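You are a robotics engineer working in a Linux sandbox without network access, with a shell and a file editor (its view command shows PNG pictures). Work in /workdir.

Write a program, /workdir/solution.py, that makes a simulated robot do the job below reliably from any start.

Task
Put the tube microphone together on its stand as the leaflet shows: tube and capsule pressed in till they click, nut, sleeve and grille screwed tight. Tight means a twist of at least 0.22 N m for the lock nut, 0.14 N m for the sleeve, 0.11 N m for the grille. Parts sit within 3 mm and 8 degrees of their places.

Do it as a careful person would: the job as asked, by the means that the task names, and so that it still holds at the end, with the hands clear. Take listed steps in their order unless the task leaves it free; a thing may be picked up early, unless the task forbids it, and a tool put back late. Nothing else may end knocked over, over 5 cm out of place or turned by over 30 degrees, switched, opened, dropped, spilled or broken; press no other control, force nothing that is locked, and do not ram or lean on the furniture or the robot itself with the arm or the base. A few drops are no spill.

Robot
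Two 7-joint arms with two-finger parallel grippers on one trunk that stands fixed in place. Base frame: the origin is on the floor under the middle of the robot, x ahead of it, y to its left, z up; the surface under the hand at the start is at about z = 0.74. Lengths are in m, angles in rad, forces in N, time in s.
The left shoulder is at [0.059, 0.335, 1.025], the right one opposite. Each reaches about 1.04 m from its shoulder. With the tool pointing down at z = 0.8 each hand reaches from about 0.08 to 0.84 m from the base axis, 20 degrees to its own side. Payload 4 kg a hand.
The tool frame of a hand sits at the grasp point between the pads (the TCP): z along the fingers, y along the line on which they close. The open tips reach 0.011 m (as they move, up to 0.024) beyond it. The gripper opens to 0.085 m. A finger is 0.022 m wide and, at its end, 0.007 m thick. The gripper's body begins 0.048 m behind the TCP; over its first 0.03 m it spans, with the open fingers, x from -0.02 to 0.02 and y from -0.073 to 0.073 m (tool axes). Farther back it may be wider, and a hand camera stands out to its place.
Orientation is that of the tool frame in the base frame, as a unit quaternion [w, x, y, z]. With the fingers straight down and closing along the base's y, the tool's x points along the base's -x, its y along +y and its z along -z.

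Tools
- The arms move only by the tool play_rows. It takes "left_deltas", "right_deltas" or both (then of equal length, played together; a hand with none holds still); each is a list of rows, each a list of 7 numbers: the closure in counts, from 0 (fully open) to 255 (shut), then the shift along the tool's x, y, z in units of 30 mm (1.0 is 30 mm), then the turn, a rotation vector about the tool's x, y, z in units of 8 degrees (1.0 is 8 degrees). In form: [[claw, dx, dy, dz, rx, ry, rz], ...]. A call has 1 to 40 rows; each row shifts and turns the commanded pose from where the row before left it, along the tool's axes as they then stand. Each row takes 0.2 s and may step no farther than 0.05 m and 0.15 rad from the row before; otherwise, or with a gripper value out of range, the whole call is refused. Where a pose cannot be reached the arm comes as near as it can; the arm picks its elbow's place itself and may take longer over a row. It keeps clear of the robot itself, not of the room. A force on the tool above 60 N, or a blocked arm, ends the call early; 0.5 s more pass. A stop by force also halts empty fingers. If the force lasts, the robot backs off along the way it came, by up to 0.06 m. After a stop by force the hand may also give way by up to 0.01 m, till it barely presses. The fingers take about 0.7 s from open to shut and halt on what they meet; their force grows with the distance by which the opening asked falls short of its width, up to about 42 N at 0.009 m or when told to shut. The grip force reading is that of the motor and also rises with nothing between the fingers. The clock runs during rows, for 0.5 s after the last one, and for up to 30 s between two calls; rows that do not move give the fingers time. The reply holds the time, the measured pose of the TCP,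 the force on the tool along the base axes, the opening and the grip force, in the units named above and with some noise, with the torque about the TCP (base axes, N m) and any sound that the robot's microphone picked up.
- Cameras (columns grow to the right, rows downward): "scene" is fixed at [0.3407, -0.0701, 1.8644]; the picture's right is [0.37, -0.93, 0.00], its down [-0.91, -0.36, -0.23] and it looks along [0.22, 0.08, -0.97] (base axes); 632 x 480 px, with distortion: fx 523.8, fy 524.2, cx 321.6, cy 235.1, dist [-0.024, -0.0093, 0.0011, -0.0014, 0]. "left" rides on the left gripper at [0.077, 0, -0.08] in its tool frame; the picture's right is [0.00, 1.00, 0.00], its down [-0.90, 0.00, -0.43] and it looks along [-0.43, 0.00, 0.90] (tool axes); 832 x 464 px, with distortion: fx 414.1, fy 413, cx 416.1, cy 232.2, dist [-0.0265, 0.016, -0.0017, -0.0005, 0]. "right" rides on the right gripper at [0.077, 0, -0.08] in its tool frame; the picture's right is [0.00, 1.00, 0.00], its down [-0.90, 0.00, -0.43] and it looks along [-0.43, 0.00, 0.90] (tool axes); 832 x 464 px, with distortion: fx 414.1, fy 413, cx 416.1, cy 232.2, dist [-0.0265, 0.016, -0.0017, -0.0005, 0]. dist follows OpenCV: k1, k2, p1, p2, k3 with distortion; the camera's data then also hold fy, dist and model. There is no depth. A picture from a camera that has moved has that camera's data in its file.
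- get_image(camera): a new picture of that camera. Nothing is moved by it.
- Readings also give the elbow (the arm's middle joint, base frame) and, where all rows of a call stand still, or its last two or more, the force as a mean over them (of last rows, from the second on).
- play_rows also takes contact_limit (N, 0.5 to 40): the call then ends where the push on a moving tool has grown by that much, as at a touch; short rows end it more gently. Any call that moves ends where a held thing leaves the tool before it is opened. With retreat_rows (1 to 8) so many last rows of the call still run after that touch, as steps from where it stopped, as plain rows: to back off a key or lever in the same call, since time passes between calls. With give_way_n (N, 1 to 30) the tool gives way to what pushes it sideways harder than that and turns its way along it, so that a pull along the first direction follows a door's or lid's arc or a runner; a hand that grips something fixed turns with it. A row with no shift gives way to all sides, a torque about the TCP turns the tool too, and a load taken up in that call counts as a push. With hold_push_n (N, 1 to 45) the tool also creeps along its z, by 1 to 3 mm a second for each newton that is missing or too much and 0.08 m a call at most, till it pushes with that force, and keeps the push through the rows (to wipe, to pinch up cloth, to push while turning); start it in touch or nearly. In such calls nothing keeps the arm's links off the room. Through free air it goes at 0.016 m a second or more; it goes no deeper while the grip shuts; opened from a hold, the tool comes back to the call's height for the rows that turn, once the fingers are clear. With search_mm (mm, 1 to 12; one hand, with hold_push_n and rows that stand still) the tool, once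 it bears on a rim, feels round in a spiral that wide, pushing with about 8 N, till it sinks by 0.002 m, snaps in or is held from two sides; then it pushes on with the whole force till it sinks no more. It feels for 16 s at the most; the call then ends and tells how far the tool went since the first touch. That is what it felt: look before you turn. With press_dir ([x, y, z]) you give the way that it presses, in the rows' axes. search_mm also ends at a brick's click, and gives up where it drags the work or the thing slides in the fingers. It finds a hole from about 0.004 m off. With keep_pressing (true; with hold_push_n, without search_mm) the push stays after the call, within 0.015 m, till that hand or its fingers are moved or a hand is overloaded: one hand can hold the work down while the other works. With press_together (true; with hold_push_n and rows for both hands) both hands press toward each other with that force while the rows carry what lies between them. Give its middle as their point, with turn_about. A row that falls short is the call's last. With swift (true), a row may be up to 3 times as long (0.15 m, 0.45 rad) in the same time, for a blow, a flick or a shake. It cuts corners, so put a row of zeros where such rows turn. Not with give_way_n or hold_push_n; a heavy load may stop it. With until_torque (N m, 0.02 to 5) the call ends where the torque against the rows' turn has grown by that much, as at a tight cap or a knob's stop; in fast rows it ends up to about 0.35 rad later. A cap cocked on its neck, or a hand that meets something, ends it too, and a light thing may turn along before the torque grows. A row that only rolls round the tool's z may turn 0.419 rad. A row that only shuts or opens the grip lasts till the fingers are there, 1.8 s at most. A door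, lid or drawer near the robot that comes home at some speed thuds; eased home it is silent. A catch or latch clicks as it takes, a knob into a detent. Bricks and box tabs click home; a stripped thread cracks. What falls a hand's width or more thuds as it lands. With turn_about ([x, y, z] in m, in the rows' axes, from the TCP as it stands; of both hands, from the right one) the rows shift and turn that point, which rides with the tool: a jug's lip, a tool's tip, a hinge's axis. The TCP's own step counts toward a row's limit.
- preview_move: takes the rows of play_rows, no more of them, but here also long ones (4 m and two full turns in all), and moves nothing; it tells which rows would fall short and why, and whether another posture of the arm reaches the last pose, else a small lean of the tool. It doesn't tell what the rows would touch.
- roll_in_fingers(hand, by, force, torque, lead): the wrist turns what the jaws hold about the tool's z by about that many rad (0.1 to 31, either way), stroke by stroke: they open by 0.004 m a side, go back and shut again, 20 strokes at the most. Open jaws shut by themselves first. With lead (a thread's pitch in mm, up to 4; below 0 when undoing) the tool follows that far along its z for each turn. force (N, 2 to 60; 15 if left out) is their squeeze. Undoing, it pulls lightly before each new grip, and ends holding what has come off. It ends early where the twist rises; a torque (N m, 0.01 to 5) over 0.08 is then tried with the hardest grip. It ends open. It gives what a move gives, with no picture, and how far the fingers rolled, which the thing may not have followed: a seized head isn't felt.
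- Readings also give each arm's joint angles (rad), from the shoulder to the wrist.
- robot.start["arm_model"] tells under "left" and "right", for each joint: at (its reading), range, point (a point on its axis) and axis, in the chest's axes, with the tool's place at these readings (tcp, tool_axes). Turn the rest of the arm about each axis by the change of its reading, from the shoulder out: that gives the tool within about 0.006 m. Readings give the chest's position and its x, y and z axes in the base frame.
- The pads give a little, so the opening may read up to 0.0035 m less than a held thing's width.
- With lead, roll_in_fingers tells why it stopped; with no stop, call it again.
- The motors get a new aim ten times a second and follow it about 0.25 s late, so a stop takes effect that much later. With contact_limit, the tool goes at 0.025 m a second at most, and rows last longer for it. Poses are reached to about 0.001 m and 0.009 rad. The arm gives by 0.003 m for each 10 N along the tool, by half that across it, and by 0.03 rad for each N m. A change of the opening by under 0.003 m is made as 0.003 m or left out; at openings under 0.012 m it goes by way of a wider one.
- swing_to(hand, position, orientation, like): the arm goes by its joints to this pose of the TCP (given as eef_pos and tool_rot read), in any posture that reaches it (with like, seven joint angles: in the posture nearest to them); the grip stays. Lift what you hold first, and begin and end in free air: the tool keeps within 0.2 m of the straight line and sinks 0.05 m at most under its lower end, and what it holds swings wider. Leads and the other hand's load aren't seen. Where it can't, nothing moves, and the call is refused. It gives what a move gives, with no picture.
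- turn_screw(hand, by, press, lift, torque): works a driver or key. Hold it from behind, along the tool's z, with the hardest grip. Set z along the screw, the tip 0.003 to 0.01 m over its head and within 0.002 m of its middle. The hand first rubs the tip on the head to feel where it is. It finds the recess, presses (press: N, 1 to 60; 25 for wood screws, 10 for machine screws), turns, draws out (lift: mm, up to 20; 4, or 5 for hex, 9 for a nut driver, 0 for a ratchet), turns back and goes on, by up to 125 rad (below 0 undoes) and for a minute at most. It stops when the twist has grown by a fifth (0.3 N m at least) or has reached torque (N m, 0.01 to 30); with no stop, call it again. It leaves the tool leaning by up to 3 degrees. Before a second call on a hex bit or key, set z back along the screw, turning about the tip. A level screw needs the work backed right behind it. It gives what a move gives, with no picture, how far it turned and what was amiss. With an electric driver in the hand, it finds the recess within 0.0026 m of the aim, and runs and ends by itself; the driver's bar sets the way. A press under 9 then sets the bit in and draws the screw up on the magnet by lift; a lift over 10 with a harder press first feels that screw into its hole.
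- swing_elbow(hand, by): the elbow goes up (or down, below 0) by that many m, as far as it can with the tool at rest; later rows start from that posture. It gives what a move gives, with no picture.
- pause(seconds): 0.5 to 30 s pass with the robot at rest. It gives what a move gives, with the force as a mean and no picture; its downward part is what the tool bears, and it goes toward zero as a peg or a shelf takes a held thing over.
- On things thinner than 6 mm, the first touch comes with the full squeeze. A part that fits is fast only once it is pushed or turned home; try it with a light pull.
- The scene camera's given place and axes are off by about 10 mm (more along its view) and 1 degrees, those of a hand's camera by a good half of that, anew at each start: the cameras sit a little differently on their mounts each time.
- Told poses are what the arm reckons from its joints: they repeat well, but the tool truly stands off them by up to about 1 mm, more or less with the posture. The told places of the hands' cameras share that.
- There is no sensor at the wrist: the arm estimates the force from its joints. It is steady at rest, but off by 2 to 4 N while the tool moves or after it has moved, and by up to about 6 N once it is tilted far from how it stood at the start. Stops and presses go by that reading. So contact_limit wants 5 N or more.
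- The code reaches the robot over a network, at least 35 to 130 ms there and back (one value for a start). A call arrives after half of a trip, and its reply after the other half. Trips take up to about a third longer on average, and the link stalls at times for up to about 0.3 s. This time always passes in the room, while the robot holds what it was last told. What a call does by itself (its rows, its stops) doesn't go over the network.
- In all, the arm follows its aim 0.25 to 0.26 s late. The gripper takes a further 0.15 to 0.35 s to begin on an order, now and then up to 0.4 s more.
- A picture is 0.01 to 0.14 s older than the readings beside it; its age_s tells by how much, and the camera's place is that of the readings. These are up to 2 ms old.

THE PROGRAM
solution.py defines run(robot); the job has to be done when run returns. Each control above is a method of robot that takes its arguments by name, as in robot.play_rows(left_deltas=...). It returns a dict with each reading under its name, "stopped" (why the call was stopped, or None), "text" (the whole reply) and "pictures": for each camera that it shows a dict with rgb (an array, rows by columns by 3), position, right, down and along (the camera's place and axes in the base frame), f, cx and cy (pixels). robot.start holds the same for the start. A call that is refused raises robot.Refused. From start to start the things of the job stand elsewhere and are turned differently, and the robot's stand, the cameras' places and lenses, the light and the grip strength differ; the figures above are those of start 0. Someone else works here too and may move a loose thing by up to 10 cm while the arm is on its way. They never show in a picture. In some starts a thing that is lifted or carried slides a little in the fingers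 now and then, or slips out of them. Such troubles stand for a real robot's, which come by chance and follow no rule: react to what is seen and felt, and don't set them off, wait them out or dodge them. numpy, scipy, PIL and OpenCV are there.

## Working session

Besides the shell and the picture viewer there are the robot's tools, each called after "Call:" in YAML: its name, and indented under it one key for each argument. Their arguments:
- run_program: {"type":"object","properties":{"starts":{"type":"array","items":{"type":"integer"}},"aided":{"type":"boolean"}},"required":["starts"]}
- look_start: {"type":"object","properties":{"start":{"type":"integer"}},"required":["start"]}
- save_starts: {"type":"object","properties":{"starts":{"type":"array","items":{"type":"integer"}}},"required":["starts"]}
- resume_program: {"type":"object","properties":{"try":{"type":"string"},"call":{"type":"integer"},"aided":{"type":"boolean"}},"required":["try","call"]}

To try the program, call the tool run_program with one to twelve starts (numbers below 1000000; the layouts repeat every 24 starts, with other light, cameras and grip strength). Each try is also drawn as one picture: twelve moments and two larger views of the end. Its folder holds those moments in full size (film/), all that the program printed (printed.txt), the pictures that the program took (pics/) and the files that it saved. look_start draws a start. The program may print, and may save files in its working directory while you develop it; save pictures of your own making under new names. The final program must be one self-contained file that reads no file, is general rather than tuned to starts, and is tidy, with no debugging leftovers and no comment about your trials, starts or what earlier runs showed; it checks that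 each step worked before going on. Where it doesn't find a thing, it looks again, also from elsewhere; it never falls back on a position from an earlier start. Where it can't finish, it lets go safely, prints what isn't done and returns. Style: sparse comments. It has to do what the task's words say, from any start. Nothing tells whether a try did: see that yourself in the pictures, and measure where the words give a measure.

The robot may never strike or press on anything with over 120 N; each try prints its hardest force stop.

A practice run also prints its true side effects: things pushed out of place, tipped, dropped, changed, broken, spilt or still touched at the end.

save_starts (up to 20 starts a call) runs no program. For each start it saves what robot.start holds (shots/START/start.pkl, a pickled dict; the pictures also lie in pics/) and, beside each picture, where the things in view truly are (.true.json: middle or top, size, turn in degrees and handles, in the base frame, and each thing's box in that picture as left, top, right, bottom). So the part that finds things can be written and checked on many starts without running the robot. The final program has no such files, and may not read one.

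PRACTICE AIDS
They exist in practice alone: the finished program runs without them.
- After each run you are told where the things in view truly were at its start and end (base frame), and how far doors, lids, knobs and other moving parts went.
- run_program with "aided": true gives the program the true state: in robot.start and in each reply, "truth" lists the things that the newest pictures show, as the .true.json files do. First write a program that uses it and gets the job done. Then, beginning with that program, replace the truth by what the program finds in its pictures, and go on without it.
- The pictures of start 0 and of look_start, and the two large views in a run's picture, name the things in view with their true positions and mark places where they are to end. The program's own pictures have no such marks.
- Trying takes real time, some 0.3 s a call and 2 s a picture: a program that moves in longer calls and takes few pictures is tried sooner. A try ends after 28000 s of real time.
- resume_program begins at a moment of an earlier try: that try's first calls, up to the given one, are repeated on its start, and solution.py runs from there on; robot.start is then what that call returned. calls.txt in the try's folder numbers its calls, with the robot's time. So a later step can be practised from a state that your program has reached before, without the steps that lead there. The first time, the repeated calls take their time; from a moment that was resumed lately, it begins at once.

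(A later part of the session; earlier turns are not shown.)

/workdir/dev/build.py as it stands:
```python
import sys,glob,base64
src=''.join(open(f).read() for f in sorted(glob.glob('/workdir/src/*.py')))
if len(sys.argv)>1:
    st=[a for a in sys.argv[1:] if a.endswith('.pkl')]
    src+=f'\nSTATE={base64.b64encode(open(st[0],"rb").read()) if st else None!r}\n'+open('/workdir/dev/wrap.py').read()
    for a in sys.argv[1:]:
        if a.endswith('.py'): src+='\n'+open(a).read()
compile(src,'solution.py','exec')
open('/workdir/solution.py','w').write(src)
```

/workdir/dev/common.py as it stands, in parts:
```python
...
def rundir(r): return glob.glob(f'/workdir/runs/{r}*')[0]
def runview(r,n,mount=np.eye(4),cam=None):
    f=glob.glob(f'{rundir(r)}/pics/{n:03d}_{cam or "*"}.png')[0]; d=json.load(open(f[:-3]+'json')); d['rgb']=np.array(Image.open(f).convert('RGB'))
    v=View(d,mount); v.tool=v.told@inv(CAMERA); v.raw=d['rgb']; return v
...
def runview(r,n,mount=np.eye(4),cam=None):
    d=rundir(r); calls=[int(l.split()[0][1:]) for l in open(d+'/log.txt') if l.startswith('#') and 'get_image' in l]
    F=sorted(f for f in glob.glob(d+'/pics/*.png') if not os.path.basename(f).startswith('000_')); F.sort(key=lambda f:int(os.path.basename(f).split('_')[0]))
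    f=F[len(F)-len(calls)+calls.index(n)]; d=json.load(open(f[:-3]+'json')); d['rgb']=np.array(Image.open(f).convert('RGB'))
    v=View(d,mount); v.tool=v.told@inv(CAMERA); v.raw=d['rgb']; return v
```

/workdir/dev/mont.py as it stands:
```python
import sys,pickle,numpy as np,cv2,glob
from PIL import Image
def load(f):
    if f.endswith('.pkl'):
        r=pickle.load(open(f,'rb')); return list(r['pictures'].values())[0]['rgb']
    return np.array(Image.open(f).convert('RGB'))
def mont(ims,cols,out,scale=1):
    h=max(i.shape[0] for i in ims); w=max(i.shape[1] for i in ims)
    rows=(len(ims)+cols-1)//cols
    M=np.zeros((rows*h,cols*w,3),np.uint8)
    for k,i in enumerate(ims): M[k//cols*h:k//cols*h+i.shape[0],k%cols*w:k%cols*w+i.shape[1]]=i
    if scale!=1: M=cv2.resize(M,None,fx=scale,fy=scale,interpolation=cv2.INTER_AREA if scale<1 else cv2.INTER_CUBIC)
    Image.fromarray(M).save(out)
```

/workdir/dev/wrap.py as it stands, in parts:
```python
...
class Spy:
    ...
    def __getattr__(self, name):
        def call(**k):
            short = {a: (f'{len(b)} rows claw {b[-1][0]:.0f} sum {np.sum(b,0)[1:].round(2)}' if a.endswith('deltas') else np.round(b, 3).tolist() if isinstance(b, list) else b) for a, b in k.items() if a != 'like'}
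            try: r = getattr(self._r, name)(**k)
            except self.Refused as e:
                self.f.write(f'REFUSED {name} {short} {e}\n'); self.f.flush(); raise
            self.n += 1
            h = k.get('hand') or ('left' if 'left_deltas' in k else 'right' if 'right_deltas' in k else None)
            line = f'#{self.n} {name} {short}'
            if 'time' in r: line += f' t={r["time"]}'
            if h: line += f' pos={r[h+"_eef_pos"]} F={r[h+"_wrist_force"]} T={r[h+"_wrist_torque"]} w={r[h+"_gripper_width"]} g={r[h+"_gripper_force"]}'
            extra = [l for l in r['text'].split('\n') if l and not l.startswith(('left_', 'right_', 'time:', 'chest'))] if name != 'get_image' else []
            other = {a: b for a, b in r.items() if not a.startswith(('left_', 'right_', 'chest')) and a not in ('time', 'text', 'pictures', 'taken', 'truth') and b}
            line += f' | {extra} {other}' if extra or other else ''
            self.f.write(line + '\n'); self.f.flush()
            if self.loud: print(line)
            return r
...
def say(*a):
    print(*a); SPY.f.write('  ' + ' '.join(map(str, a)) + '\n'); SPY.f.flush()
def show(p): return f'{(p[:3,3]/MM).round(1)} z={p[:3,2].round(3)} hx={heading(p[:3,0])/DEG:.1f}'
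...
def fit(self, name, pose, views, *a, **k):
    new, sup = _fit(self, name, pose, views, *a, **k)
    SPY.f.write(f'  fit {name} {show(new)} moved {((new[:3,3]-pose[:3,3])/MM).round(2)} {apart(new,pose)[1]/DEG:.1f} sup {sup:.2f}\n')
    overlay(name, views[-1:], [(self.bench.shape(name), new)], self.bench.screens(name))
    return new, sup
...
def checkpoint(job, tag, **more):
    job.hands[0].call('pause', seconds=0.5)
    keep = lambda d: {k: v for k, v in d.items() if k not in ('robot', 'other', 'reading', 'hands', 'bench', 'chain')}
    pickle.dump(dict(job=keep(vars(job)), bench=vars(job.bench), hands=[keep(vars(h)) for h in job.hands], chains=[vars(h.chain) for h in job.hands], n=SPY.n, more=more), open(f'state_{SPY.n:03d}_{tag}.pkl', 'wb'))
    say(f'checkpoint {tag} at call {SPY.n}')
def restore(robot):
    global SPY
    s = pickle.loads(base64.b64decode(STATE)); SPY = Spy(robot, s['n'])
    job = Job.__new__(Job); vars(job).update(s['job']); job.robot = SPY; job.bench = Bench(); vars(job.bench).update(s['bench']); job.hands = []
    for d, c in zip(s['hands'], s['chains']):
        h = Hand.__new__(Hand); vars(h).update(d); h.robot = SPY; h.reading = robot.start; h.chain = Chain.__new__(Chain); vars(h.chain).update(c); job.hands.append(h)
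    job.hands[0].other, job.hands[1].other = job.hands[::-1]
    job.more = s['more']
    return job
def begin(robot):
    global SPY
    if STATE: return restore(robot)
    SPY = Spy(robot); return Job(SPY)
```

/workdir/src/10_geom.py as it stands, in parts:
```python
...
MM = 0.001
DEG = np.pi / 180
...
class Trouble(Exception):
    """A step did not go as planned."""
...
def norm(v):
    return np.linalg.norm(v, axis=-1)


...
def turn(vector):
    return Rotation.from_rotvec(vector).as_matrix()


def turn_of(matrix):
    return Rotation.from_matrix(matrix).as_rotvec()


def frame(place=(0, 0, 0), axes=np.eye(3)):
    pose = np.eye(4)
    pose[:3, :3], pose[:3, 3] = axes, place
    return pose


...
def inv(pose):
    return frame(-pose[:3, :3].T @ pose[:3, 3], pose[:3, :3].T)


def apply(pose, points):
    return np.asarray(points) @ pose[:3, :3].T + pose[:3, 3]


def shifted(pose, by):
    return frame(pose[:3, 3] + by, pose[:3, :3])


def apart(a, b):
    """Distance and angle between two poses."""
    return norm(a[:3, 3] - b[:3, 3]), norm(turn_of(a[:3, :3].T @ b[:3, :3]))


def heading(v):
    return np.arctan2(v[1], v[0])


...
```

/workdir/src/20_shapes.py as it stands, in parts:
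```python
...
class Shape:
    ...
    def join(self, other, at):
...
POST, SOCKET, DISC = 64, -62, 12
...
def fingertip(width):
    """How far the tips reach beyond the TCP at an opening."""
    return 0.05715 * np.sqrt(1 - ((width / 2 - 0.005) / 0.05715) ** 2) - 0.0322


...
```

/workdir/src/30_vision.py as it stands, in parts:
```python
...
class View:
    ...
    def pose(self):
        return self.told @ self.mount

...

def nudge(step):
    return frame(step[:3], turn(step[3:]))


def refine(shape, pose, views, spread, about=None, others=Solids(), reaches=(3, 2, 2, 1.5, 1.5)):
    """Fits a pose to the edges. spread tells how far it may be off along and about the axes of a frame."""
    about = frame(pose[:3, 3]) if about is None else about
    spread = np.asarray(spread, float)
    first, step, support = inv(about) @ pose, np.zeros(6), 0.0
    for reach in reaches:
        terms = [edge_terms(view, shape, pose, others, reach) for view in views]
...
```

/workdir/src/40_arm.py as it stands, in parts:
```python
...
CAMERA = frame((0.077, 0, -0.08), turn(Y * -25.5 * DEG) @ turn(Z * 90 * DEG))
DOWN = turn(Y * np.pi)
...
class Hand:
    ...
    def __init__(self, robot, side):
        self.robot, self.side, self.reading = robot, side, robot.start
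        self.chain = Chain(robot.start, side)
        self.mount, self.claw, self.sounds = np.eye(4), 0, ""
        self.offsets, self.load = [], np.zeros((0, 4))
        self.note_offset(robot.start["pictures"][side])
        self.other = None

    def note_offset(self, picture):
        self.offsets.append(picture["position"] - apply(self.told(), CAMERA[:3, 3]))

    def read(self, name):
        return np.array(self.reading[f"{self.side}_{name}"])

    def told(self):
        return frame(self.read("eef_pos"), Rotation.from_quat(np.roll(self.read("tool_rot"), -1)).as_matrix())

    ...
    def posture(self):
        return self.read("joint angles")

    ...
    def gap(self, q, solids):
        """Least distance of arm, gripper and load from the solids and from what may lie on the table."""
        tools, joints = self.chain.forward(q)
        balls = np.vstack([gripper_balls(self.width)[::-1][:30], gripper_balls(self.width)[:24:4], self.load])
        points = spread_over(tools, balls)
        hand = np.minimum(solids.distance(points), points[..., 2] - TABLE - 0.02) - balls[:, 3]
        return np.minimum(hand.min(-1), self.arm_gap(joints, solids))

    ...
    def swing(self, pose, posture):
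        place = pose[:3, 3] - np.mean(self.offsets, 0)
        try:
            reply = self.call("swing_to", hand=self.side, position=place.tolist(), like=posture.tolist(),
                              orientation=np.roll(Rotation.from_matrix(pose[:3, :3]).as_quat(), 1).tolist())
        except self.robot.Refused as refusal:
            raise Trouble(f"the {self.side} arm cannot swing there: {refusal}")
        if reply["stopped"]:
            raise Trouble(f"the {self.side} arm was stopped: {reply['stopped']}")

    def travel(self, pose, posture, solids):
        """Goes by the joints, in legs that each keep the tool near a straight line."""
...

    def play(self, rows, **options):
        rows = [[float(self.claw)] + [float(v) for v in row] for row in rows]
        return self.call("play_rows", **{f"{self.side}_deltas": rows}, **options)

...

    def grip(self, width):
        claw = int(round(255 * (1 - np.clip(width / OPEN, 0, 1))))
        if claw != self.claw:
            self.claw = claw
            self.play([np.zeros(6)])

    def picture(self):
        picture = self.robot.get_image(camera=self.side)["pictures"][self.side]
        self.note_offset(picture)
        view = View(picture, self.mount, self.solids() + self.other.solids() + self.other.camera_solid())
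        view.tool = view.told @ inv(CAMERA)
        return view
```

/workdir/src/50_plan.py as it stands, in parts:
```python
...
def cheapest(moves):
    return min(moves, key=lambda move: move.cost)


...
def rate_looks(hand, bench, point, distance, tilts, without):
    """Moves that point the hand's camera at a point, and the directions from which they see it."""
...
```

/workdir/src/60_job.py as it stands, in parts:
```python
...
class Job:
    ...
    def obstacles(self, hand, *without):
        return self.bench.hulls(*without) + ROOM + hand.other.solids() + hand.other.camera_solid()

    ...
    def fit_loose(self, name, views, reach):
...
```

View /workdir/pics/a.png

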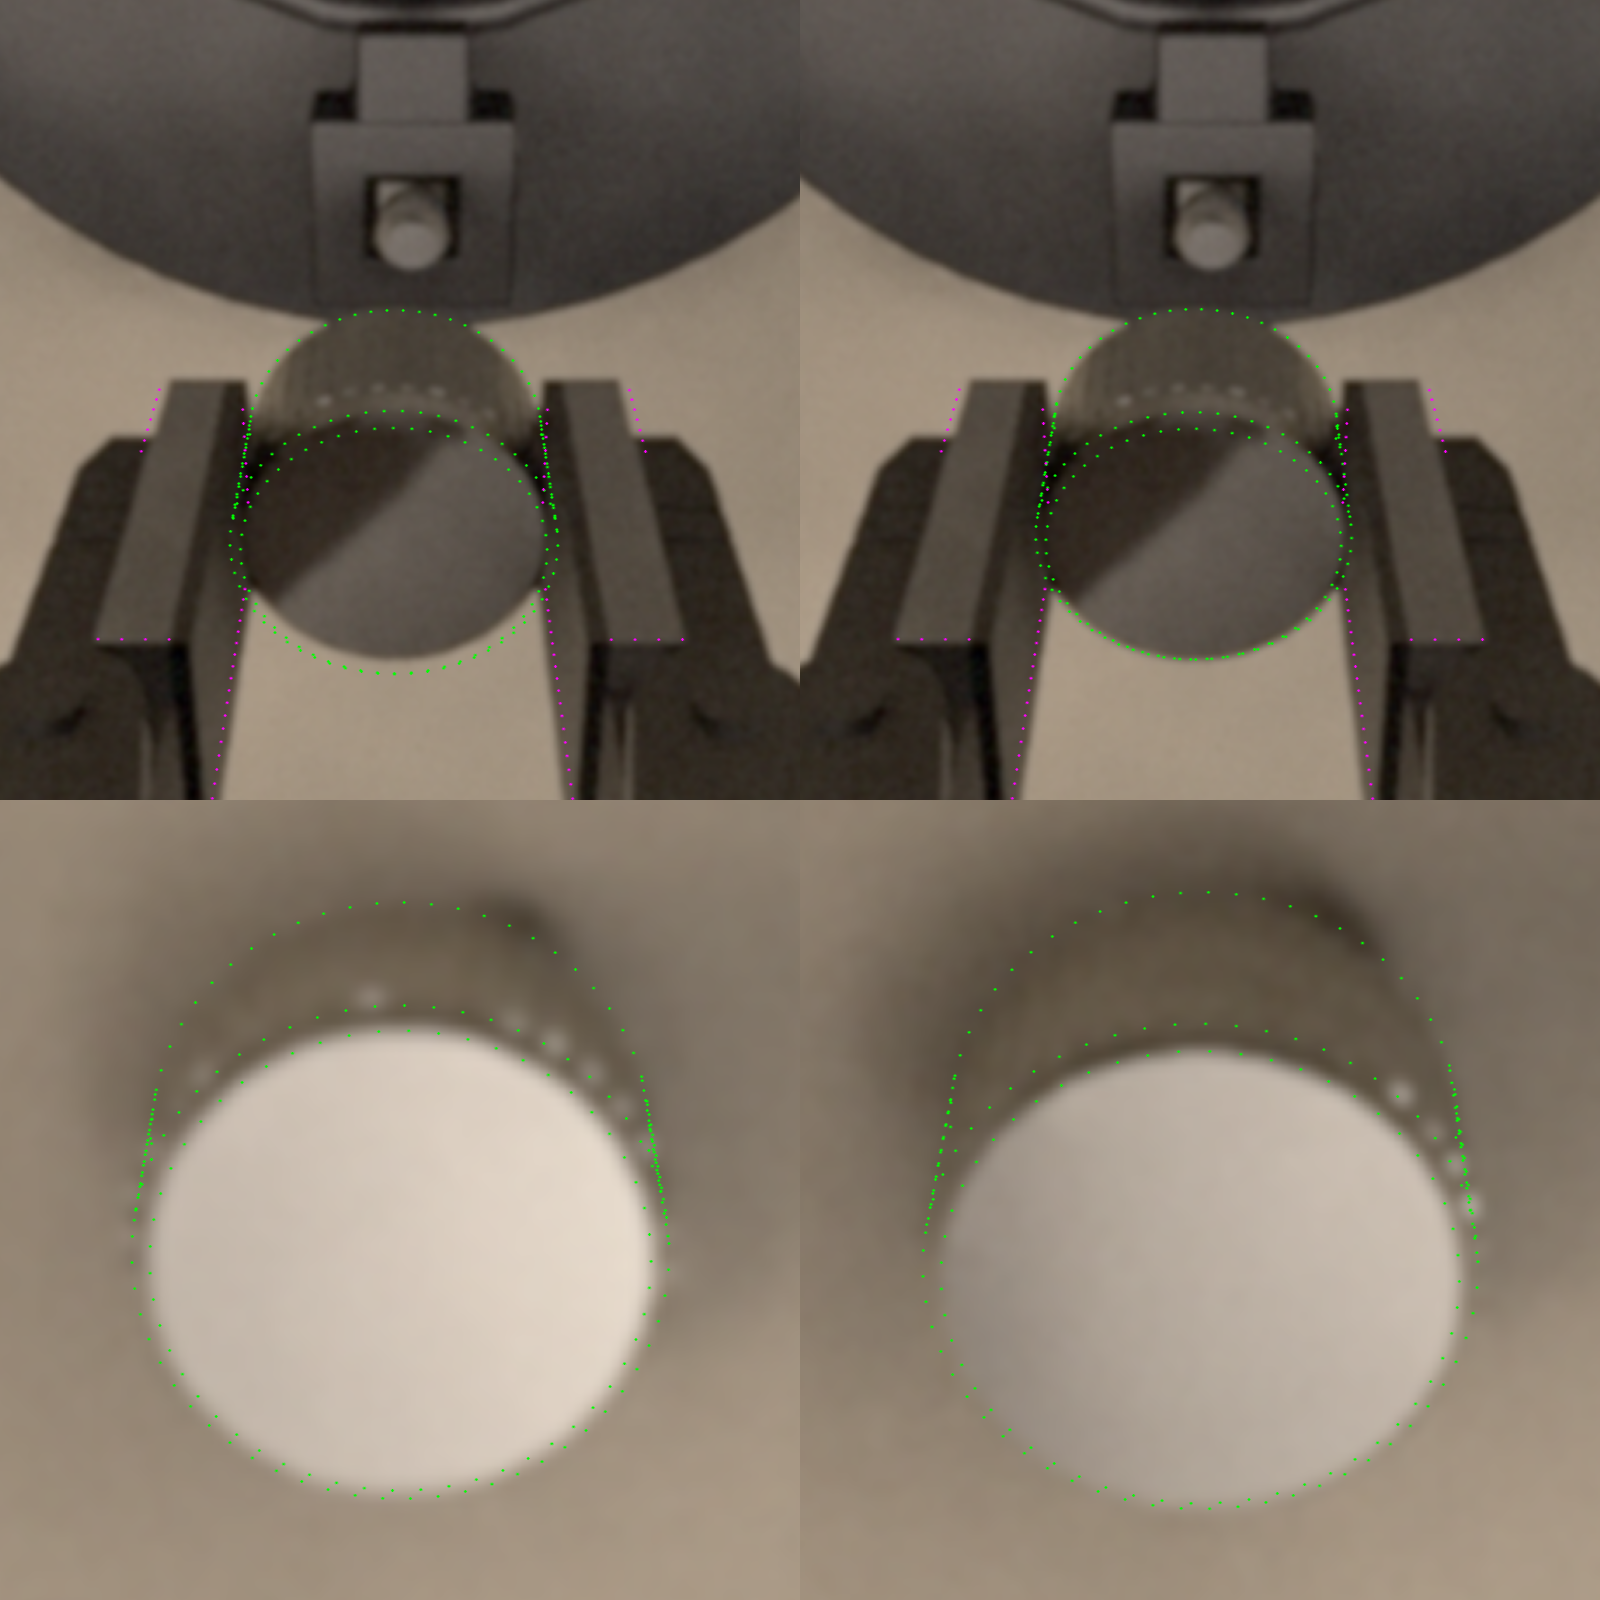

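```bash
cd /workdir; python3 - <<'E'
import re
p='src/40_arm.py'; s=open(p).read()
s=s.replace("""        self.note_offset(robot.start["pictures"][side])
        self.other = None
""","""        self.note_offset(robot.start["pictures"][side])
        self.other, self.aim, self.doubt = None, self.told(), 1
""")
s=s.replace("""        if reply["stopped"]:
            raise Trouble(f"the {self.side} arm was stopped: {reply['stopped']}")
""","""        self.aim, self.doubt = frame(place, pose[:3, :3]), 0
        if reply["stopped"]:
            self.lose_aim()
            raise Trouble(f"the {self.side} arm was stopped: {reply['stopped']}")
""")
a=s.index("    def play(self, rows"); b=s.index("    def grip(self")
s=s[:a]+'''    def lose_aim(self):
        self.aim, self.doubt = self.told(), 0.5

    def play(self, steps, **options):
        """Plays steps (shift and turn, in the tool's axes) and keeps track of the pose that is commanded."""
        rows = [[float(self.claw), *map(float, step[:3] / 0.03), *map(float, step[3:] / (8 * DEG))] for step in steps]
        reply = self.call("play_rows", **{f"{self.side}_deltas": rows}, **options)
        for step in steps:
            self.aim = self.aim @ nudge(step)
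        if reply["stopped"] or set(options) - {"contact_limit"} or apart(self.aim, self.told())[0] > 5 * MM:
            self.lose_aim()
        elif np.any(steps):
            self.aim = part_way(self.aim, self.told(), self.doubt)
            self.doubt /= 1 + self.doubt
        return reply

    def steps_to(self, goal, step):
        here = shifted(self.aim, np.mean(self.offsets, 0))
        way, twist = goal[:3, 3] - here[:3, 3], turn_of(here[:3, :3].T @ goal[:3, :3])
        count = int(np.clip(np.ceil(max(norm(way) / step, norm(twist) / 0.1)), 1, 38))
        return [np.r_[way @ here[:3, :3] @ turn(twist * k / count), twist] / count for k in range(count)]

    def slide(self, goal, step=0.02, **options):
        """Straight to a pose; tells why it was stopped, if it was."""
        return self.play(self.steps_to(goal, step), **options)["stopped"]

    def move(self, goal, step=0.02, within=3 * MM):
        stopped, aim = self.slide(goal, step), goal
        for _ in range(4):
            if stopped or apart(self.pose, goal)[0] < within:
                break
            aim = shifted(aim, 0.4 * np.clip(goal[:3, 3] - self.pose[:3, 3], -3 * MM, 3 * MM))
            stopped = self.slide(aim)
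        off, askew = apart(self.pose, goal)
        if stopped or off > 4 * MM or askew > 0.05:
            raise Trouble(f"the {self.side} hand did not get to its place: {stopped or 'out of reach'}")

'''+s[b:]
open(p,'w').write(s)
p='src/10_geom.py'; s=open(p).read()
s=s.replace('''def heading(v):''','''def nudge(step):
    return frame(step[:3], turn(step[3:]))


def part_way(a, b, share):
    change = inv(a) @ b
    return a @ nudge(share * np.r_[change[:3, 3], turn_of(change[:3, :3])])


def heading(v):''')
open(p,'w').write(s)
p='src/30_vision.py'; s=open(p).read()
s=s.replace('''def nudge(step):
    return frame(step[:3], turn(step[3:]))


''','')
open(p,'w').write(s)
p='dev/wrap.py'; s=open(p).read()
s=s.replace("if l and not l.startswith(('left_', 'right_', 'time:', 'chest'))]","if l and not l.startswith(('left_', 'right_', 'time:', 'chest')) and 'joints allow' not in l]")
s=s.replace("and a not in ('time', 'text', 'pictures', 'taken', 'truth') and b}","and a not in ('time', 'text', 'pictures', 'taken', 'truth', 'stopped') and 'joints allow' not in a and b}")
s=s.replace("line += f' | {extra} {other}' if extra or other else ''","line += f' | {extra} {list(other)}' if extra or other else ''")
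s=s.replace("h.reading = robot.start; ","h.reading = robot.start; 'aim' in d or h.lose_aim(); ")
s=s.replace("line = f'#{self.n} {name} {short}'","line = f'#{self.n} {name} ' + ' '.join(f'{b}' if a.endswith('deltas') or a in ('hand', 'camera') else f'{a}={b}' for a, b in short.items() if name != 'swing_to' or a == 'hand')")
open(p,'w').write(s)
E
cat > dev/exp2.py <<'E'
def inbase(job, hand): return show(inv(job.bench.poses['base']) @ hand.pose @ hand.held)
def side_views(job, hand, point, without, n=2, dist=0.16):
    views = []
    for k in range(n):
        moves = rate_looks(hand, job.bench, point, dist, (65, 80), without)
        obst = job.obstacles(hand)
        for m in moves:
            m.cost += 0 if hand.gap(m.posture[None], obst)[0] > 0.03 else 100
            m.cost += sum(1.0 * (1 + (m.tool @ CAMERA)[:3, 2] @ v.pose[:3, 2]) ** 2 for v in views)
        m = cheapest(moves); hand.travel(m.tool, m.posture, obst); job.parked.discard(hand.side); views.append(hand.picture())
    return views
def run(robot):
    job = begin(robot); B = job.bench; L, R = job.hands; SPY.loud = True
    V = side_views(job, R, (L.pose @ L.held)[:3, 3], ('base', 'mount'))
    job.fit_loose('base', V, 3 * MM)
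    p, s = job.fit('nut', L.pose @ L.held, V, (.003, .003, .003, .05, .05, 1e-4))
    say('base', show(B.poses['base']), 'nut in tool', show(inv(L.pose) @ p), 'in base', show(inv(B.poses['base']) @ p))
    L.play([np.zeros(6)] * 3, hold_push_n=8, search_mm=4)
    say(inbase(job, L)); v = R.picture()
    p, s = job.fit('nut', L.pose @ L.held, [v], (.001, .001, .003, .02, .02, 1e-4)); say('in base', show(inv(B.poses['base']) @ p))
    for k in range(4):
        r = L.call('roll_in_fingers', hand='left', by=6.28, force=25, torque=0.3, lead=1.25); L.lose_aim()
        v = R.picture()
        p, s = job.fit('nut', L.pose @ L.held, [v], (.001, .001, .003, .02, .02, 1e-4)); say('in base', show(inv(B.poses['base']) @ p), inbase(job, L))
        job.fit_loose('base', [v], 3 * MM); say(show(B.poses['base']))
E
python3 dev/build.py runs/007_start18/state_092_hover_nut.pkl dev/exp2.py
```

```text
(no output)
```

Call:
resume_program:
  try: "007_start18"
  call: 92
  aided: true

```text
start 18: the program crashed; ended at 144 s after 2 calls; force stops 0; side effects: mc nut is still touched; picture: runs/008_start18/film.png
truly, at the start (base frame, m): stand base middle [0.481, 0.147, 0.768], turned 90.0 degrees; rubber ring middle [0.583, 0.336, 0.745], turned -36.0 degrees; shock mount middle [0.707, 0.264, 0.751], turned -177.0 degrees; microphone body middle [0.722, 0.466, 0.763], turned 0.0 degrees; pop filter middle [0.639, -0.171, 0.851], turned -77.0 degrees; lock nut middle [0.492, 0.519, 0.749], turned 47.0 degrees; vacuum tube middle [0.456, -0.269, 0.75], turned -164.0 degrees; sleeve middle [0.632, 0.021, 0.763], turned -127.0 degrees; capsule middle [0.716, 0.095, 0.752], turned 42.0 degrees; grille middle [0.44, -0.028, 0.763], turned 126.0 degrees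; parts holder middle [0.571, -0.187, 0.752], turned -77.0 degrees
truly, at the end (base frame, m): stand base middle [0.481, 0.147, 0.768], turned 90.0 degrees; rubber ring middle [0.494, 0.147, 0.771], turned -60.0 degrees; shock mount middle [0.478, 0.146, 0.787], turned 90.0 degrees; microphone body middle [0.722, 0.466, 0.763], turned 0.0 degrees; pop filter middle [0.639, -0.171, 0.851], turned -77.0 degrees; lock nut middle [0.43, 0.146, 0.81], turned -15.0 degrees; vacuum tube middle [0.456, -0.269, 0.75], turned -164.0 degrees; sleeve middle [0.632, 0.021, 0.763], turned -127.0 degrees; capsule middle [0.716, 0.095, 0.752], turned 42.0 degrees; grille middle [0.44, -0.028, 0.763], turned 126.0 degrees; parts holder middle [0.571, -0.187, 0.752], turned -77.0 degrees; microphone leaflet middle [0.884, 0.095, 0.873], turned -90.0 degrees
#93 swing_to right t=143.4 pos=[0.2484, -0.4291, 0.9564] F=[-0.3, -0.4, -1.0] T=[0.09, -0.05, 0.06] w=0.0852 g=0.1
Traceback (most recent call last):
  File "solution.py", line 727, in swing
    reply = self.call("swing_to", hand=self.side, position=place.tolist(), like=posture.tolist(),
  File "solution.py", line 638, in call
    self.reading = self.other.reading = getattr(self.robot, control)(**arguments)
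                                        ~~~~~~~~~~~~~~~~~~~~~~~~~~~~^^^^^^^^^^^^^
  File "solution.py", line 1139, in call
    try: r = getattr(self._r, name)(**k)
             ~~~~~~~~~~~~~~~~~~~~~~^^^^^
Refused: it found no way there; nothing moved

During handling of the above exception, another exception occurred:

Traceback (most recent call last):
  File "solution.py", line 1211, in run
    V = side_views(job, R, (L.pose @ L.held)[:3, 3], ('base', 'mount'))
  File "solution.py", line 1207, in side_views
    m = cheapest(moves); hand.travel(m.tool, m.posture, obst); job.parked.discard(hand.side); views.append(hand.picture())
                         ~~~~~~~~~~~^^^^^^^^^^^^^^^^^^^^^^^^^
  File "solution.py", line 745, in travel
    self.swing(pose if b is corners[-1] and at == len(q) - 1 else tools[at], q[at])
    ~~~~~~~~~~^^^^^^^^^^^^^^^^^^^^^^^^^^^^^^^^^^^^^^^^^^^^^^^^^^^^^^^^^^^^^^^^^^^^^
  File "solution.py", line 730, in swing
    raise Trouble(f"the {self.side} arm cannot swing there: {refusal}")
<run_path>.Trouble: the right arm cannot swing there: it found no way there; nothing moved
```

```bash
cd /workdir; tail -3 runs/008_start18/log.txt | cut -c1-400; python3 - <<'E'
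p='dev/exp2.py'; s=open(p).read()
s=s.replace("""        m = cheapest(moves); hand.travel(m.tool, m.posture, obst); job.parked.discard(hand.side); views.append(hand.picture())
""","""        for m in sorted(moves, key=lambda m: m.cost)[:12]:
            try: hand.travel(m.tool, m.posture, obst); break
            except Trouble as e: say(e, show(m.tool), m.posture.round(2), hand.posture)
        job.parked.discard(hand.side); views.append(hand.picture())
""").replace("0.03 else 100","0.05 else 100")
open(p,'w').write(s)
E
python3 dev/build.py runs/007_start18/state_092_hover_nut.pkl dev/exp2.py
```

```text
#93 swing_to right t=143.4 pos=[0.2484, -0.4291, 0.9564] F=[-0.3, -0.4, -1.0] T=[0.09, -0.05, 0.06] w=0.0852 g=0.1
REFUSED swing_to {'hand': 'right', 'position': [0.453, 0.112, 0.851], 'orientation': [-0.262, 0.925, -0.059, -0.268]} it found no way there; nothing moved
```

Call:
resume_program:
  try: "007_start18"
  call: 92
  aided: true

```text
start 18: the program ran to its end; ended at 429 s after 67 calls; force stops 0; side effects: none; picture: runs/009_start18/film.png
truly, at the start (base frame, m): stand base middle [0.481, 0.147, 0.768], turned 90.0 degrees; rubber ring middle [0.583, 0.336, 0.745], turned -36.0 degrees; shock mount middle [0.707, 0.264, 0.751], turned -177.0 degrees; microphone body middle [0.722, 0.466, 0.763], turned 0.0 degrees; pop filter middle [0.639, -0.171, 0.851], turned -77.0 degrees; lock nut middle [0.492, 0.519, 0.749], turned 47.0 degrees; vacuum tube middle [0.456, -0.269, 0.75], turned -164.0 degrees; sleeve middle [0.632, 0.021, 0.763], turned -127.0 degrees; capsule middle [0.716, 0.095, 0.752], turned 42.0 degrees; grille middle [0.44, -0.028, 0.763], turned 126.0 degrees; parts holder middle [0.571, -0.187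, 0.752], turned -77.0 degrees
truly, at the end (base frame, m): stand base middle [0.479, 0.145, 0.768], turned 92.0 degrees; rubber ring middle [0.492, 0.146, 0.771], turned -58.0 degrees; shock mount middle [0.476, 0.145, 0.787], turned 92.0 degrees; microphone body middle [0.722, 0.466, 0.763], turned 0.0 degrees; pop filter middle [0.639, -0.171, 0.851], turned -77.0 degrees; lock nut middle [0.427, 0.143, 0.804], turned 25.0 degrees; vacuum tube middle [0.456, -0.269, 0.75], turned -164.0 degrees; sleeve middle [0.632, 0.021, 0.763], turned -127.0 degrees; capsule middle [0.716, 0.095, 0.752], turned 42.0 degrees; grille middle [0.44, -0.028, 0.763], turned 126.0 degrees; parts holder middle [0.571, -0.187, 0.752], turned -77.0 degrees; microphone leaflet middle [0.884, 0.095, 0.873], turned -90.0 degrees
06, 0.16, 0.0] w=0.0852 g=0.0
#130 get_image right
base [493.5 149.  740.8] z=[-0.  0.  1.] hx=-180.0 nut in tool [-2.4 -1.1 30.8] z=[ 0.002  0.031 -1.   ] hx=14.7 in base [63.5  1.1 60.2] z=[-0.036  0.037  0.999] hx=165.4
#131 play_rows 3 rows claw 189 sum [0. 0. 0. 0. 0. 0.] hold_push_n=8 search_mm=4 t=314.1 pos=[0.4326, 0.146, 0.8272] F=[-1.3, -1.0, 0.1] T=[0.1, -0.04, -0.01] w=0.0276 g=26.0 | ['the left tool went since the first touch: [0.0002, 0.0001, -0.0004]', 'stopped in row 3 (left hand): it sank and bears again, or is held from two sides; the commanded pose is now the measured one'] ['the left tool went since the first touch', 'stopped in row 3 (left hand)']
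[62.8  2.4 54.7] z=[-0.001 -0.002  1.   ] hx=165.3
#132 get_image right
in base [62.6  2.5 54.8] z=[ 0.001 -0.001  1.   ] hx=165.3
#133 roll_in_fingers left by=6.28 force=25 torque=0.3 lead=1.25 t=379.5 pos=[0.4294, 0.142, 0.8312] F=[-0.3, -0.5, -0.9] T=[0.12, -0.01, 0.01] w=0.0852 g=0.1 | ['fingers rolled: 5.184', 'strokes: 5'] ['fingers rolled', 'strokes']
#134 get_image right
in base [62.   6.2 58.3] z=[-0.06   0.022  0.998] hx=-24.0 [62.2  6.7 58.6] z=[-0.064  0.01   0.998] hx=-24.0
[490.8 147.9 741.1] z=[-0.  0.  1.] hx=-177.2
#135 roll_in_fingers left by=6.28 force=25 torque=0.3 lead=1.25 t=424.2 pos=[0.4301, 0.1425, 0.8368] F=[-0.6, -1.1, 0.0] T=[0.23, -0.08, -0.14] w=0.0 g=34.9 | ['fingers rolled: 0.035', 'strokes: 1', 'stopped: the grip shut on nothing'] ['fingers rolled', 'strokes']
#136 get_image right
in base [59.3  2.4 64. ] z=[-0.067  0.01   0.998] hx=-20.8 [59.1  2.2 64. ] z=[-0.068  0.008  0.998] hx=-20.8
[490.4 147.9 741. ] z=[0. 0. 1.] hx=-178.7
#137 roll_in_fingers left by=6.28 force=25 torque=0.3 lead=1.25 t=426.6 pos=[0.4301, 0.1423, 0.8368] F=[-0.8, -1.4, -0.8] T=[0.22, -0.08, -0.15] w=0.0 g=34.4 | ['fingers rolled: 0.0', 'strokes: 0', 'stopped: the jaws are shut, and hold nothing'] []
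#138 get_image right
in base [58.8  4.  63.3] z=[-0.068  0.008  0.998] hx=-19.3 [58.7  3.9 64. ] z=[-0.068  0.006  0.998] hx=-19.3
[490.7 147.9 741.1] z=[0. 0. 1.] hx=-178.1
#139 roll_in_fingers left by=6.28 force=25 torque=0.3 lead=1.25 t=429.0 pos=[0.4301, 0.1423, 0.8368] F=[-0.8, -1.4, -0.7] T=[0.22, -0.08, -0.14] w=0.0 g=34.7 | ['fingers rolled: 0.0', 'strokes: 0', 'stopped: the jaws are shut, and hold nothing'] []
#140 get_image right
in base [59.   3.3 63.8] z=[-0.067  0.009  0.998] hx=-19.9 [59.   3.3 64. ] z=[-0.068  0.007  0.998] hx=-19.9
[489.8 147.8 741. ] z=[0. 0. 1.] hx=178.0
```

```bash
cd /workdir; cut -c1-260 runs/009_start18/log.txt | head -40; cat > /tmp/t.py <<'E'
exec(open('/workdir/dev/common.py').read())
calls=[int(l.split()[0][1:]) for l in open(rundir('009')+'/log.txt') if l.startswith('#') and 'get_image' in l]
mont([(255*(runview('009',n).raw/255.)**.7).astype(np.uint8) for n in calls[:4]],2,'pics/a.png')
E
python3 /tmp/t.py
```

```text
#93 swing_to right t=143.4 pos=[0.2481, -0.4294, 0.9567] F=[0.1, -0.4, -1.0] T=[0.06, 0.02, 0.04] w=0.0852 g=0.1
REFUSED swing_to {'hand': 'right', 'position': [0.453, 0.112, 0.851], 'orientation': [-0.262, 0.925, -0.059, -0.268]} it found no way there; nothing moved
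  the right arm cannot swing there: it found no way there; nothing moved [452.8 112.7 851. ] z=[-0.464  0.517 -0.719] hx=2.1 [ 0.48  0.99  0.    1.21 -0.78  1.29 -0.25] [-0.229  0.267  0.445  2.011 -0.14   1.367 -0.356]
REFUSED swing_to {'hand': 'right', 'position': [0.434, 0.105, 0.851], 'orientation': [-0.322, 0.878, -0.297, -0.191]} it found no way there; nothing moved
  the right arm cannot swing there: it found no way there; nothing moved [433.  105.7 851. ] z=[-0.144  0.68  -0.719] hx=-27.9 [ 0.49  0.76  0.    1.76 -1.2   0.8  -0.19] [-0.229  0.267  0.445  2.011 -0.14   1.367 -0.356]
#94 swing_to right t=147.8 pos=[0.3974, -0.0133, 0.8747] F=[0.8, -1.2, 0.4] T=[0.18, 0.29, -0.02] w=0.0852 g=0.0
#95 swing_to right t=149.7 pos=[0.3398, 0.0769, 0.8624] F=[1.6, -0.1, 0.0] T=[-0.05, 0.33, -0.07] w=0.0852 g=0.1
REFUSED swing_to {'hand': 'right', 'position': [0.39, 0.149, 0.851], 'orientation': [0.363, 0.411, 0.831, 0.093]} it found no way there; nothing moved
  the right arm cannot swing there: it found no way there; nothing moved [389.3 149.4 851. ] z=[ 0.68  -0.144 -0.719] hx=117.9 [1.35 0.86 0.   1.51 0.95 1.02 0.25] [ 1.25   0.679 -0.183  1.84   1.065  0.965  0.077]
  no free way for the right arm [396.3 169.2 851. ] z=[ 0.517 -0.464 -0.719] hx=87.9 [1.3  1.13 0.   0.87 0.67 1.55 0.24] [ 1.25   0.679 -0.183  1.84   1.065  0.965  0.077]
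#96 swing_to right t=162.7 pos=[0.2741, -0.1744, 0.8495] F=[0.0, -1.0, -0.8] T=[-0.04, 0.17, -0.17] w=0.0852 g=0.0
#97 swing_to right t=165.8 pos=[0.4158, -0.0136, 0.8697] F=[-1.3, -0.5, -1.0] T=[0.09, -0.18, -0.07] w=0.0852 g=0.1
#98 swing_to right t=167.2 pos=[0.4521, 0.0408, 0.8357] F=[0.0, 0.0, -0.7] T=[0.0, -0.17, 0.05] w=0.0852 g=0.2
REFUSED swing_to {'hand': 'right', 'position': [0.43, 0.111, 0.855], 'orientation': [0.239, -0.666, 0.666, 0.239]} it found no way there; nothing moved
  the right arm cannot swing there: it found no way there; nothing moved [429.8 111.5 855.2] z=[ 0.     0.636 -0.772] hx=-90.0 [ 0.58  0.68  0.    1.86 -1.29  0.59 -1.04] [ 0.653  0.639  0.091  1.801 -0.702  0.548 -0.857]
#99 swing_to right t=169.4 pos=[0.4272, -0.14, 0.9294] F=[-0.2, -0.1, -1.1] T=[0.01, -0.06, -0.06] w=0.0852 g=0.1
#100 swing_to right t=177.1 pos=[0.3549, -0.0129, 0.7977] F=[2.4, -1.4, 0.5] T=[0.24, 0.3, 0.07] w=0.0852 g=0.0
#101 swing_to right t=178.0 pos=[0.3462, -0.0018, 0.7935] F=[0.8, -0.9, -0.2] T=[0.14, 0.01, 0.09] w=0.0852 g=0.0
REFUSED swing_to {'hand': 'right', 'position': [0.394, 0.128, 0.851], 'orientation': [0.326, 0.182, 0.909, 0.184]} it found no way there; nothing moved
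  the right arm cannot swing there: it found no way there; nothing moved [393.1 128.7 851. ] z=[ 0.66   0.215 -0.719] hx=147.9 [1.25 0.68 0.   1.97 1.62 0.59 0.03] [ 1.082  0.71  -0.215  2.327  1.922  0.749  0.129]
#102 swing_to right t=181.4 pos=[0.4984, -0.4414, 1.103] F=[0.3, -0.3, 0.3] T=[-0.07, 0.29, 0.02] w=0.0852 g=0.0
REFUSED swing_to {'hand': 'right', 'position': [0.448, 0.115, 0.855], 'orientation': [-0.169, 0.815, -0.471, -0.293]} it found no way there; nothing moved
  the right arm cannot swing there: it found no way there; nothing moved [447.2 116.2 855.2] z=[-0.318  0.551 -0.772] hx=-60.0 [ 0.51  0.86  0.    1.42 -0.82  1.05 -1.07] [ 0.749  0.147  0.379  2.327  1.637  1.056 -0.728]
  no free way for the right arm [399.8 163.6 855.2] z=[ 0.551 -0.318 -0.772] hx=150.0 [1.29 0.98 0.   1.15 0.7  1.29 1.03] [ 0.749  0.147  0.379  2.327  1.637  1.056 -0.728]
#103 swing_to right t=195.3 pos=[0.3683, 0.0543, 0.9185] F=[1.3, -1.4, -0.3] T=[0.1, 0.1, 0.13] w=0.0852 g=0.0
REFUSED swing_to {'hand': 'right', 'position': [0.396, 0.145, 0.855], 'orientation': [0.338, 0.0, 0.941, 0.0]} it found no way there; nothing moved
  the right arm cannot swing there: it found no way there; nothing moved [395.1 146.2 855.2] z=[ 0.636 -0.    -0.772] hx=180.0 [1.29 0.76 0.   1.67 1.02 0.8  1.08] [ 1.346  0.597 -0.075  1.939  1.206  1.021  0.939]
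#104 swing_to right t=199.7 pos=[0.3317, -0.1122, 0.9844] F=[-0.3, 0.2, -0.4] T=[-0.04, 0.14, -0.06] w=0.0852 g=0.1
#105 swing_to right t=202.8 pos=[0.2888, -0.2537, 0.8479] F=[-2.2, -0.1, -1.6] T=[-0.29, 0.26, 0.32] w=0.0852 g=0.0
REFUSED swing_to {'hand': 'right', 'position': [0.424, 0.067, 0.812], 'orientation': [0.017, 0.923, -0.221, -0.314]} it found no way there; nothing moved
  the right arm cannot swing there: it found no way there; nothing moved [459.9 128.9 855.2] z=[-0.551  0.318 -0.772] hx=-30.0 [ 0.56  1.13  0.    0.8  -0.6   1.58 -0.97] [ 0.86   1.054  0.41   1.637  0.044  1.614 -0.653]
#106 swing_to right t=211.0 pos=[0.447, -0.2621, 1.0514] F=[-1.3, -0.3, -0.6] T=[-0.1, -0.05, 0.09] w=0.0852 g=0.0
#107 swing_to right t=213.3 pos=[0.2362, -0.017, 0.9155] F=[-0.2, 0.1, -1.2] T=[-0.13, 0.16, -0.02] w=0.0852 g=0.0
REFUSED swing_to {'hand': 'right', 'position': [0.394, 0.163, 0.851], 'orientation': [0.326, -0.182, 0.909, -0.184]} it found no way there; nothing moved
  the right arm cannot swing there: it found no way there; nothing moved [393.1 163.7 851. ] z=[ 0.66  -0.215 -0.719] hx=-147.9 [1.34 0.93 0.   1.35 0.87 1.14 1.7 ] [ 1.059  0.517 -0.042  1.679  0.058  1.288  1.611]
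#108 swing_to right t=220.2 pos=[0.2843, -0.0833, 0.9176] F=[0.2, -0.2, -0.6] T=[0.0, 0.16, 0.05] w=0.0852 g=0.1
#109 swing_to right t=223.1 pos=[0.351, -0.0893, 0.8181] F=[0.1, 1.3, -1.5] T=[-0.05, 0.01, 0.17] w=0.0852 g=0.0
REFUSED swing_to {'hand': 'right', 'position': [0.427, 0.105, 0.851], 'orientation': [0.191, -0.297, 0.878, 0.322]} it found no way there; nothing moved
  the right arm cannot swing there: it found no way there; nothing moved [426.7 105.7 851. ] z=[ 0.144  0.68  -0.719] hx=-152.1 [ 0.61  0.66  0.    2.04 -1.87  0.52 -1.34] [ 0.421  0.579  0.161  2.126 -0.911  0.74  -0.389]
#110 get_image right
```

View /workdir/pics/a.png

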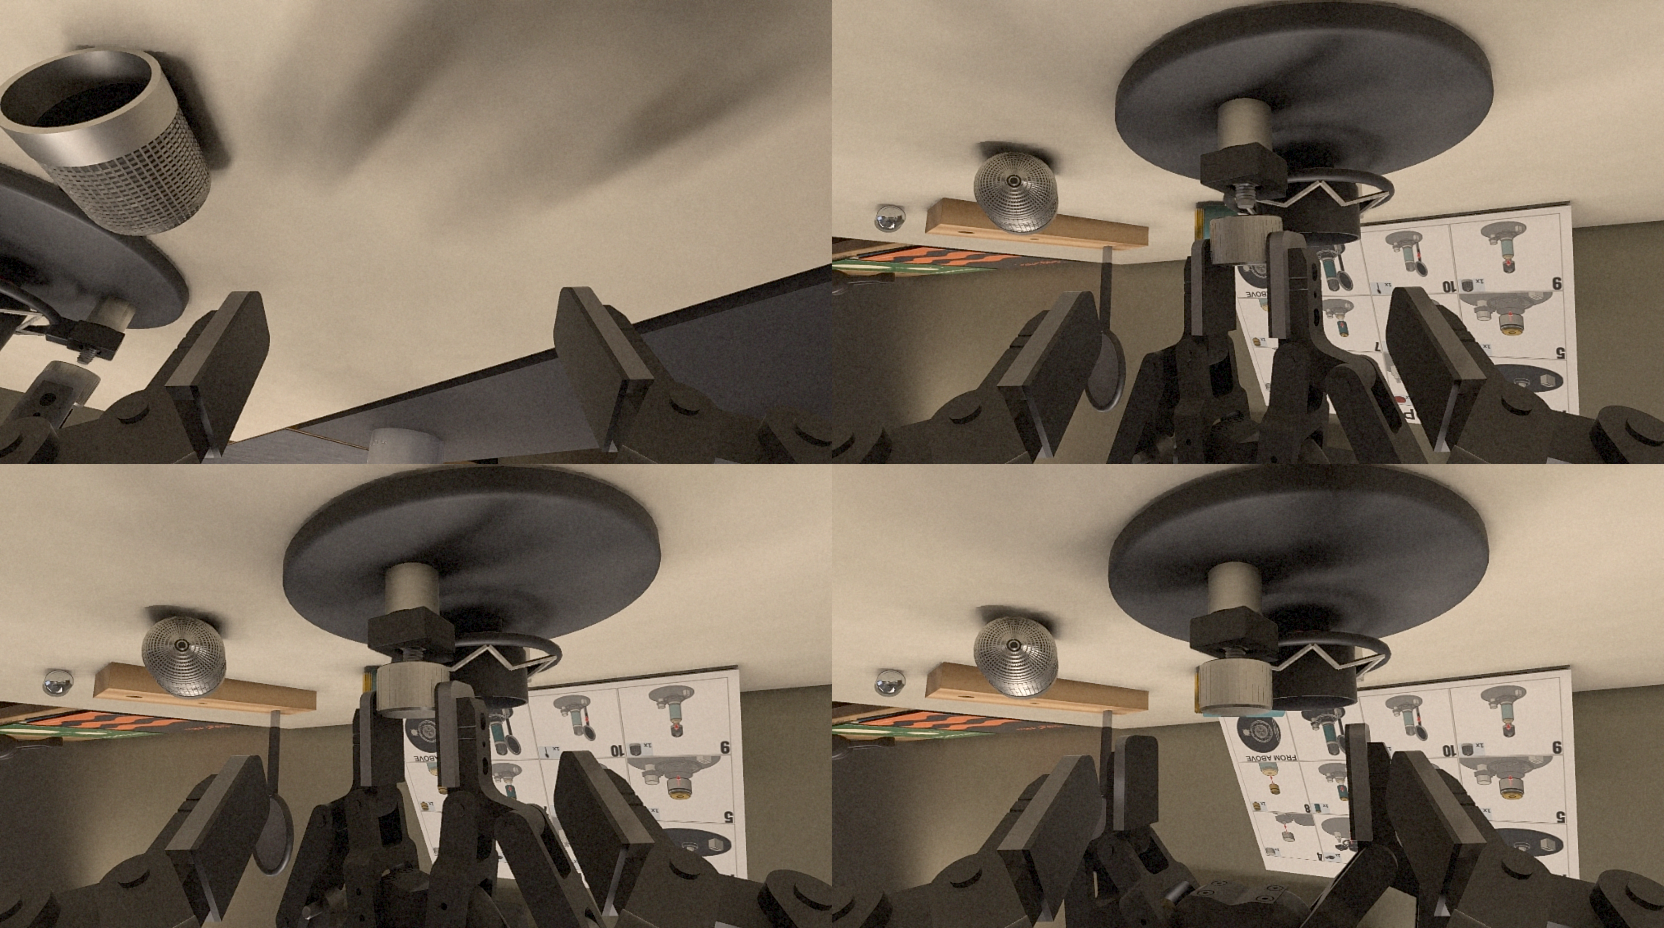

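```bash
cd /workdir; cat >> dev/wrap.py <<'E'
def truth(job, *names, cam='scene'):
    r = job.robot.get_image(camera=cam)
    say('TRUTH', *[f"{t['name']} {t['centre']} yaw {t['yaw']} tilt {t['tilt']} ft {t.get('foot_top_z')};" for t in (r.get('truth') or {} if isinstance(r.get('truth'), list) else (r.get('truth') or {}).get('things', [])) if any(n in t['name'] for n in names)])
def inbase(job, hand): return show(inv(job.bench.poses['base']) @ hand.pose @ hand.held)
E
cat > dev/exp3.py <<'E'
def run(robot):
    job = begin(robot); B = job.bench; L, R = job.hands; SPY.loud = True
    L.play([np.zeros(6)] * 3, hold_push_n=8, search_mm=4)
    truth(job, 'nut', 'base', cam='left')
    L.grip(0.04)
    truth(job, 'nut', 'base', cam='left')
    x = L.pose[:3, 0]
    tool = frame(apply(B.poses['base'], (POST * MM, 0, 0.055)), turn(Z * heading(-x)) @ DOWN) @ frame(-Z * (fingertip(0.028) + 0.003))
    L.move(tool, within=0.5 * MM)
    checkpoint(job, 'nut_on')
    for k in range(3):
        L.grip(0.035)
        r = L.call('roll_in_fingers', hand='left', by=20, force=25, torque=0.3, lead=1.25); L.lose_aim(); L.claw = 0
        truth(job, 'nut', 'base', cam='left')
        if r['stopped']: break
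E
python3 dev/build.py runs/007_start18/state_092_hover_nut.pkl dev/exp3.py
```

```text
(no output)
```

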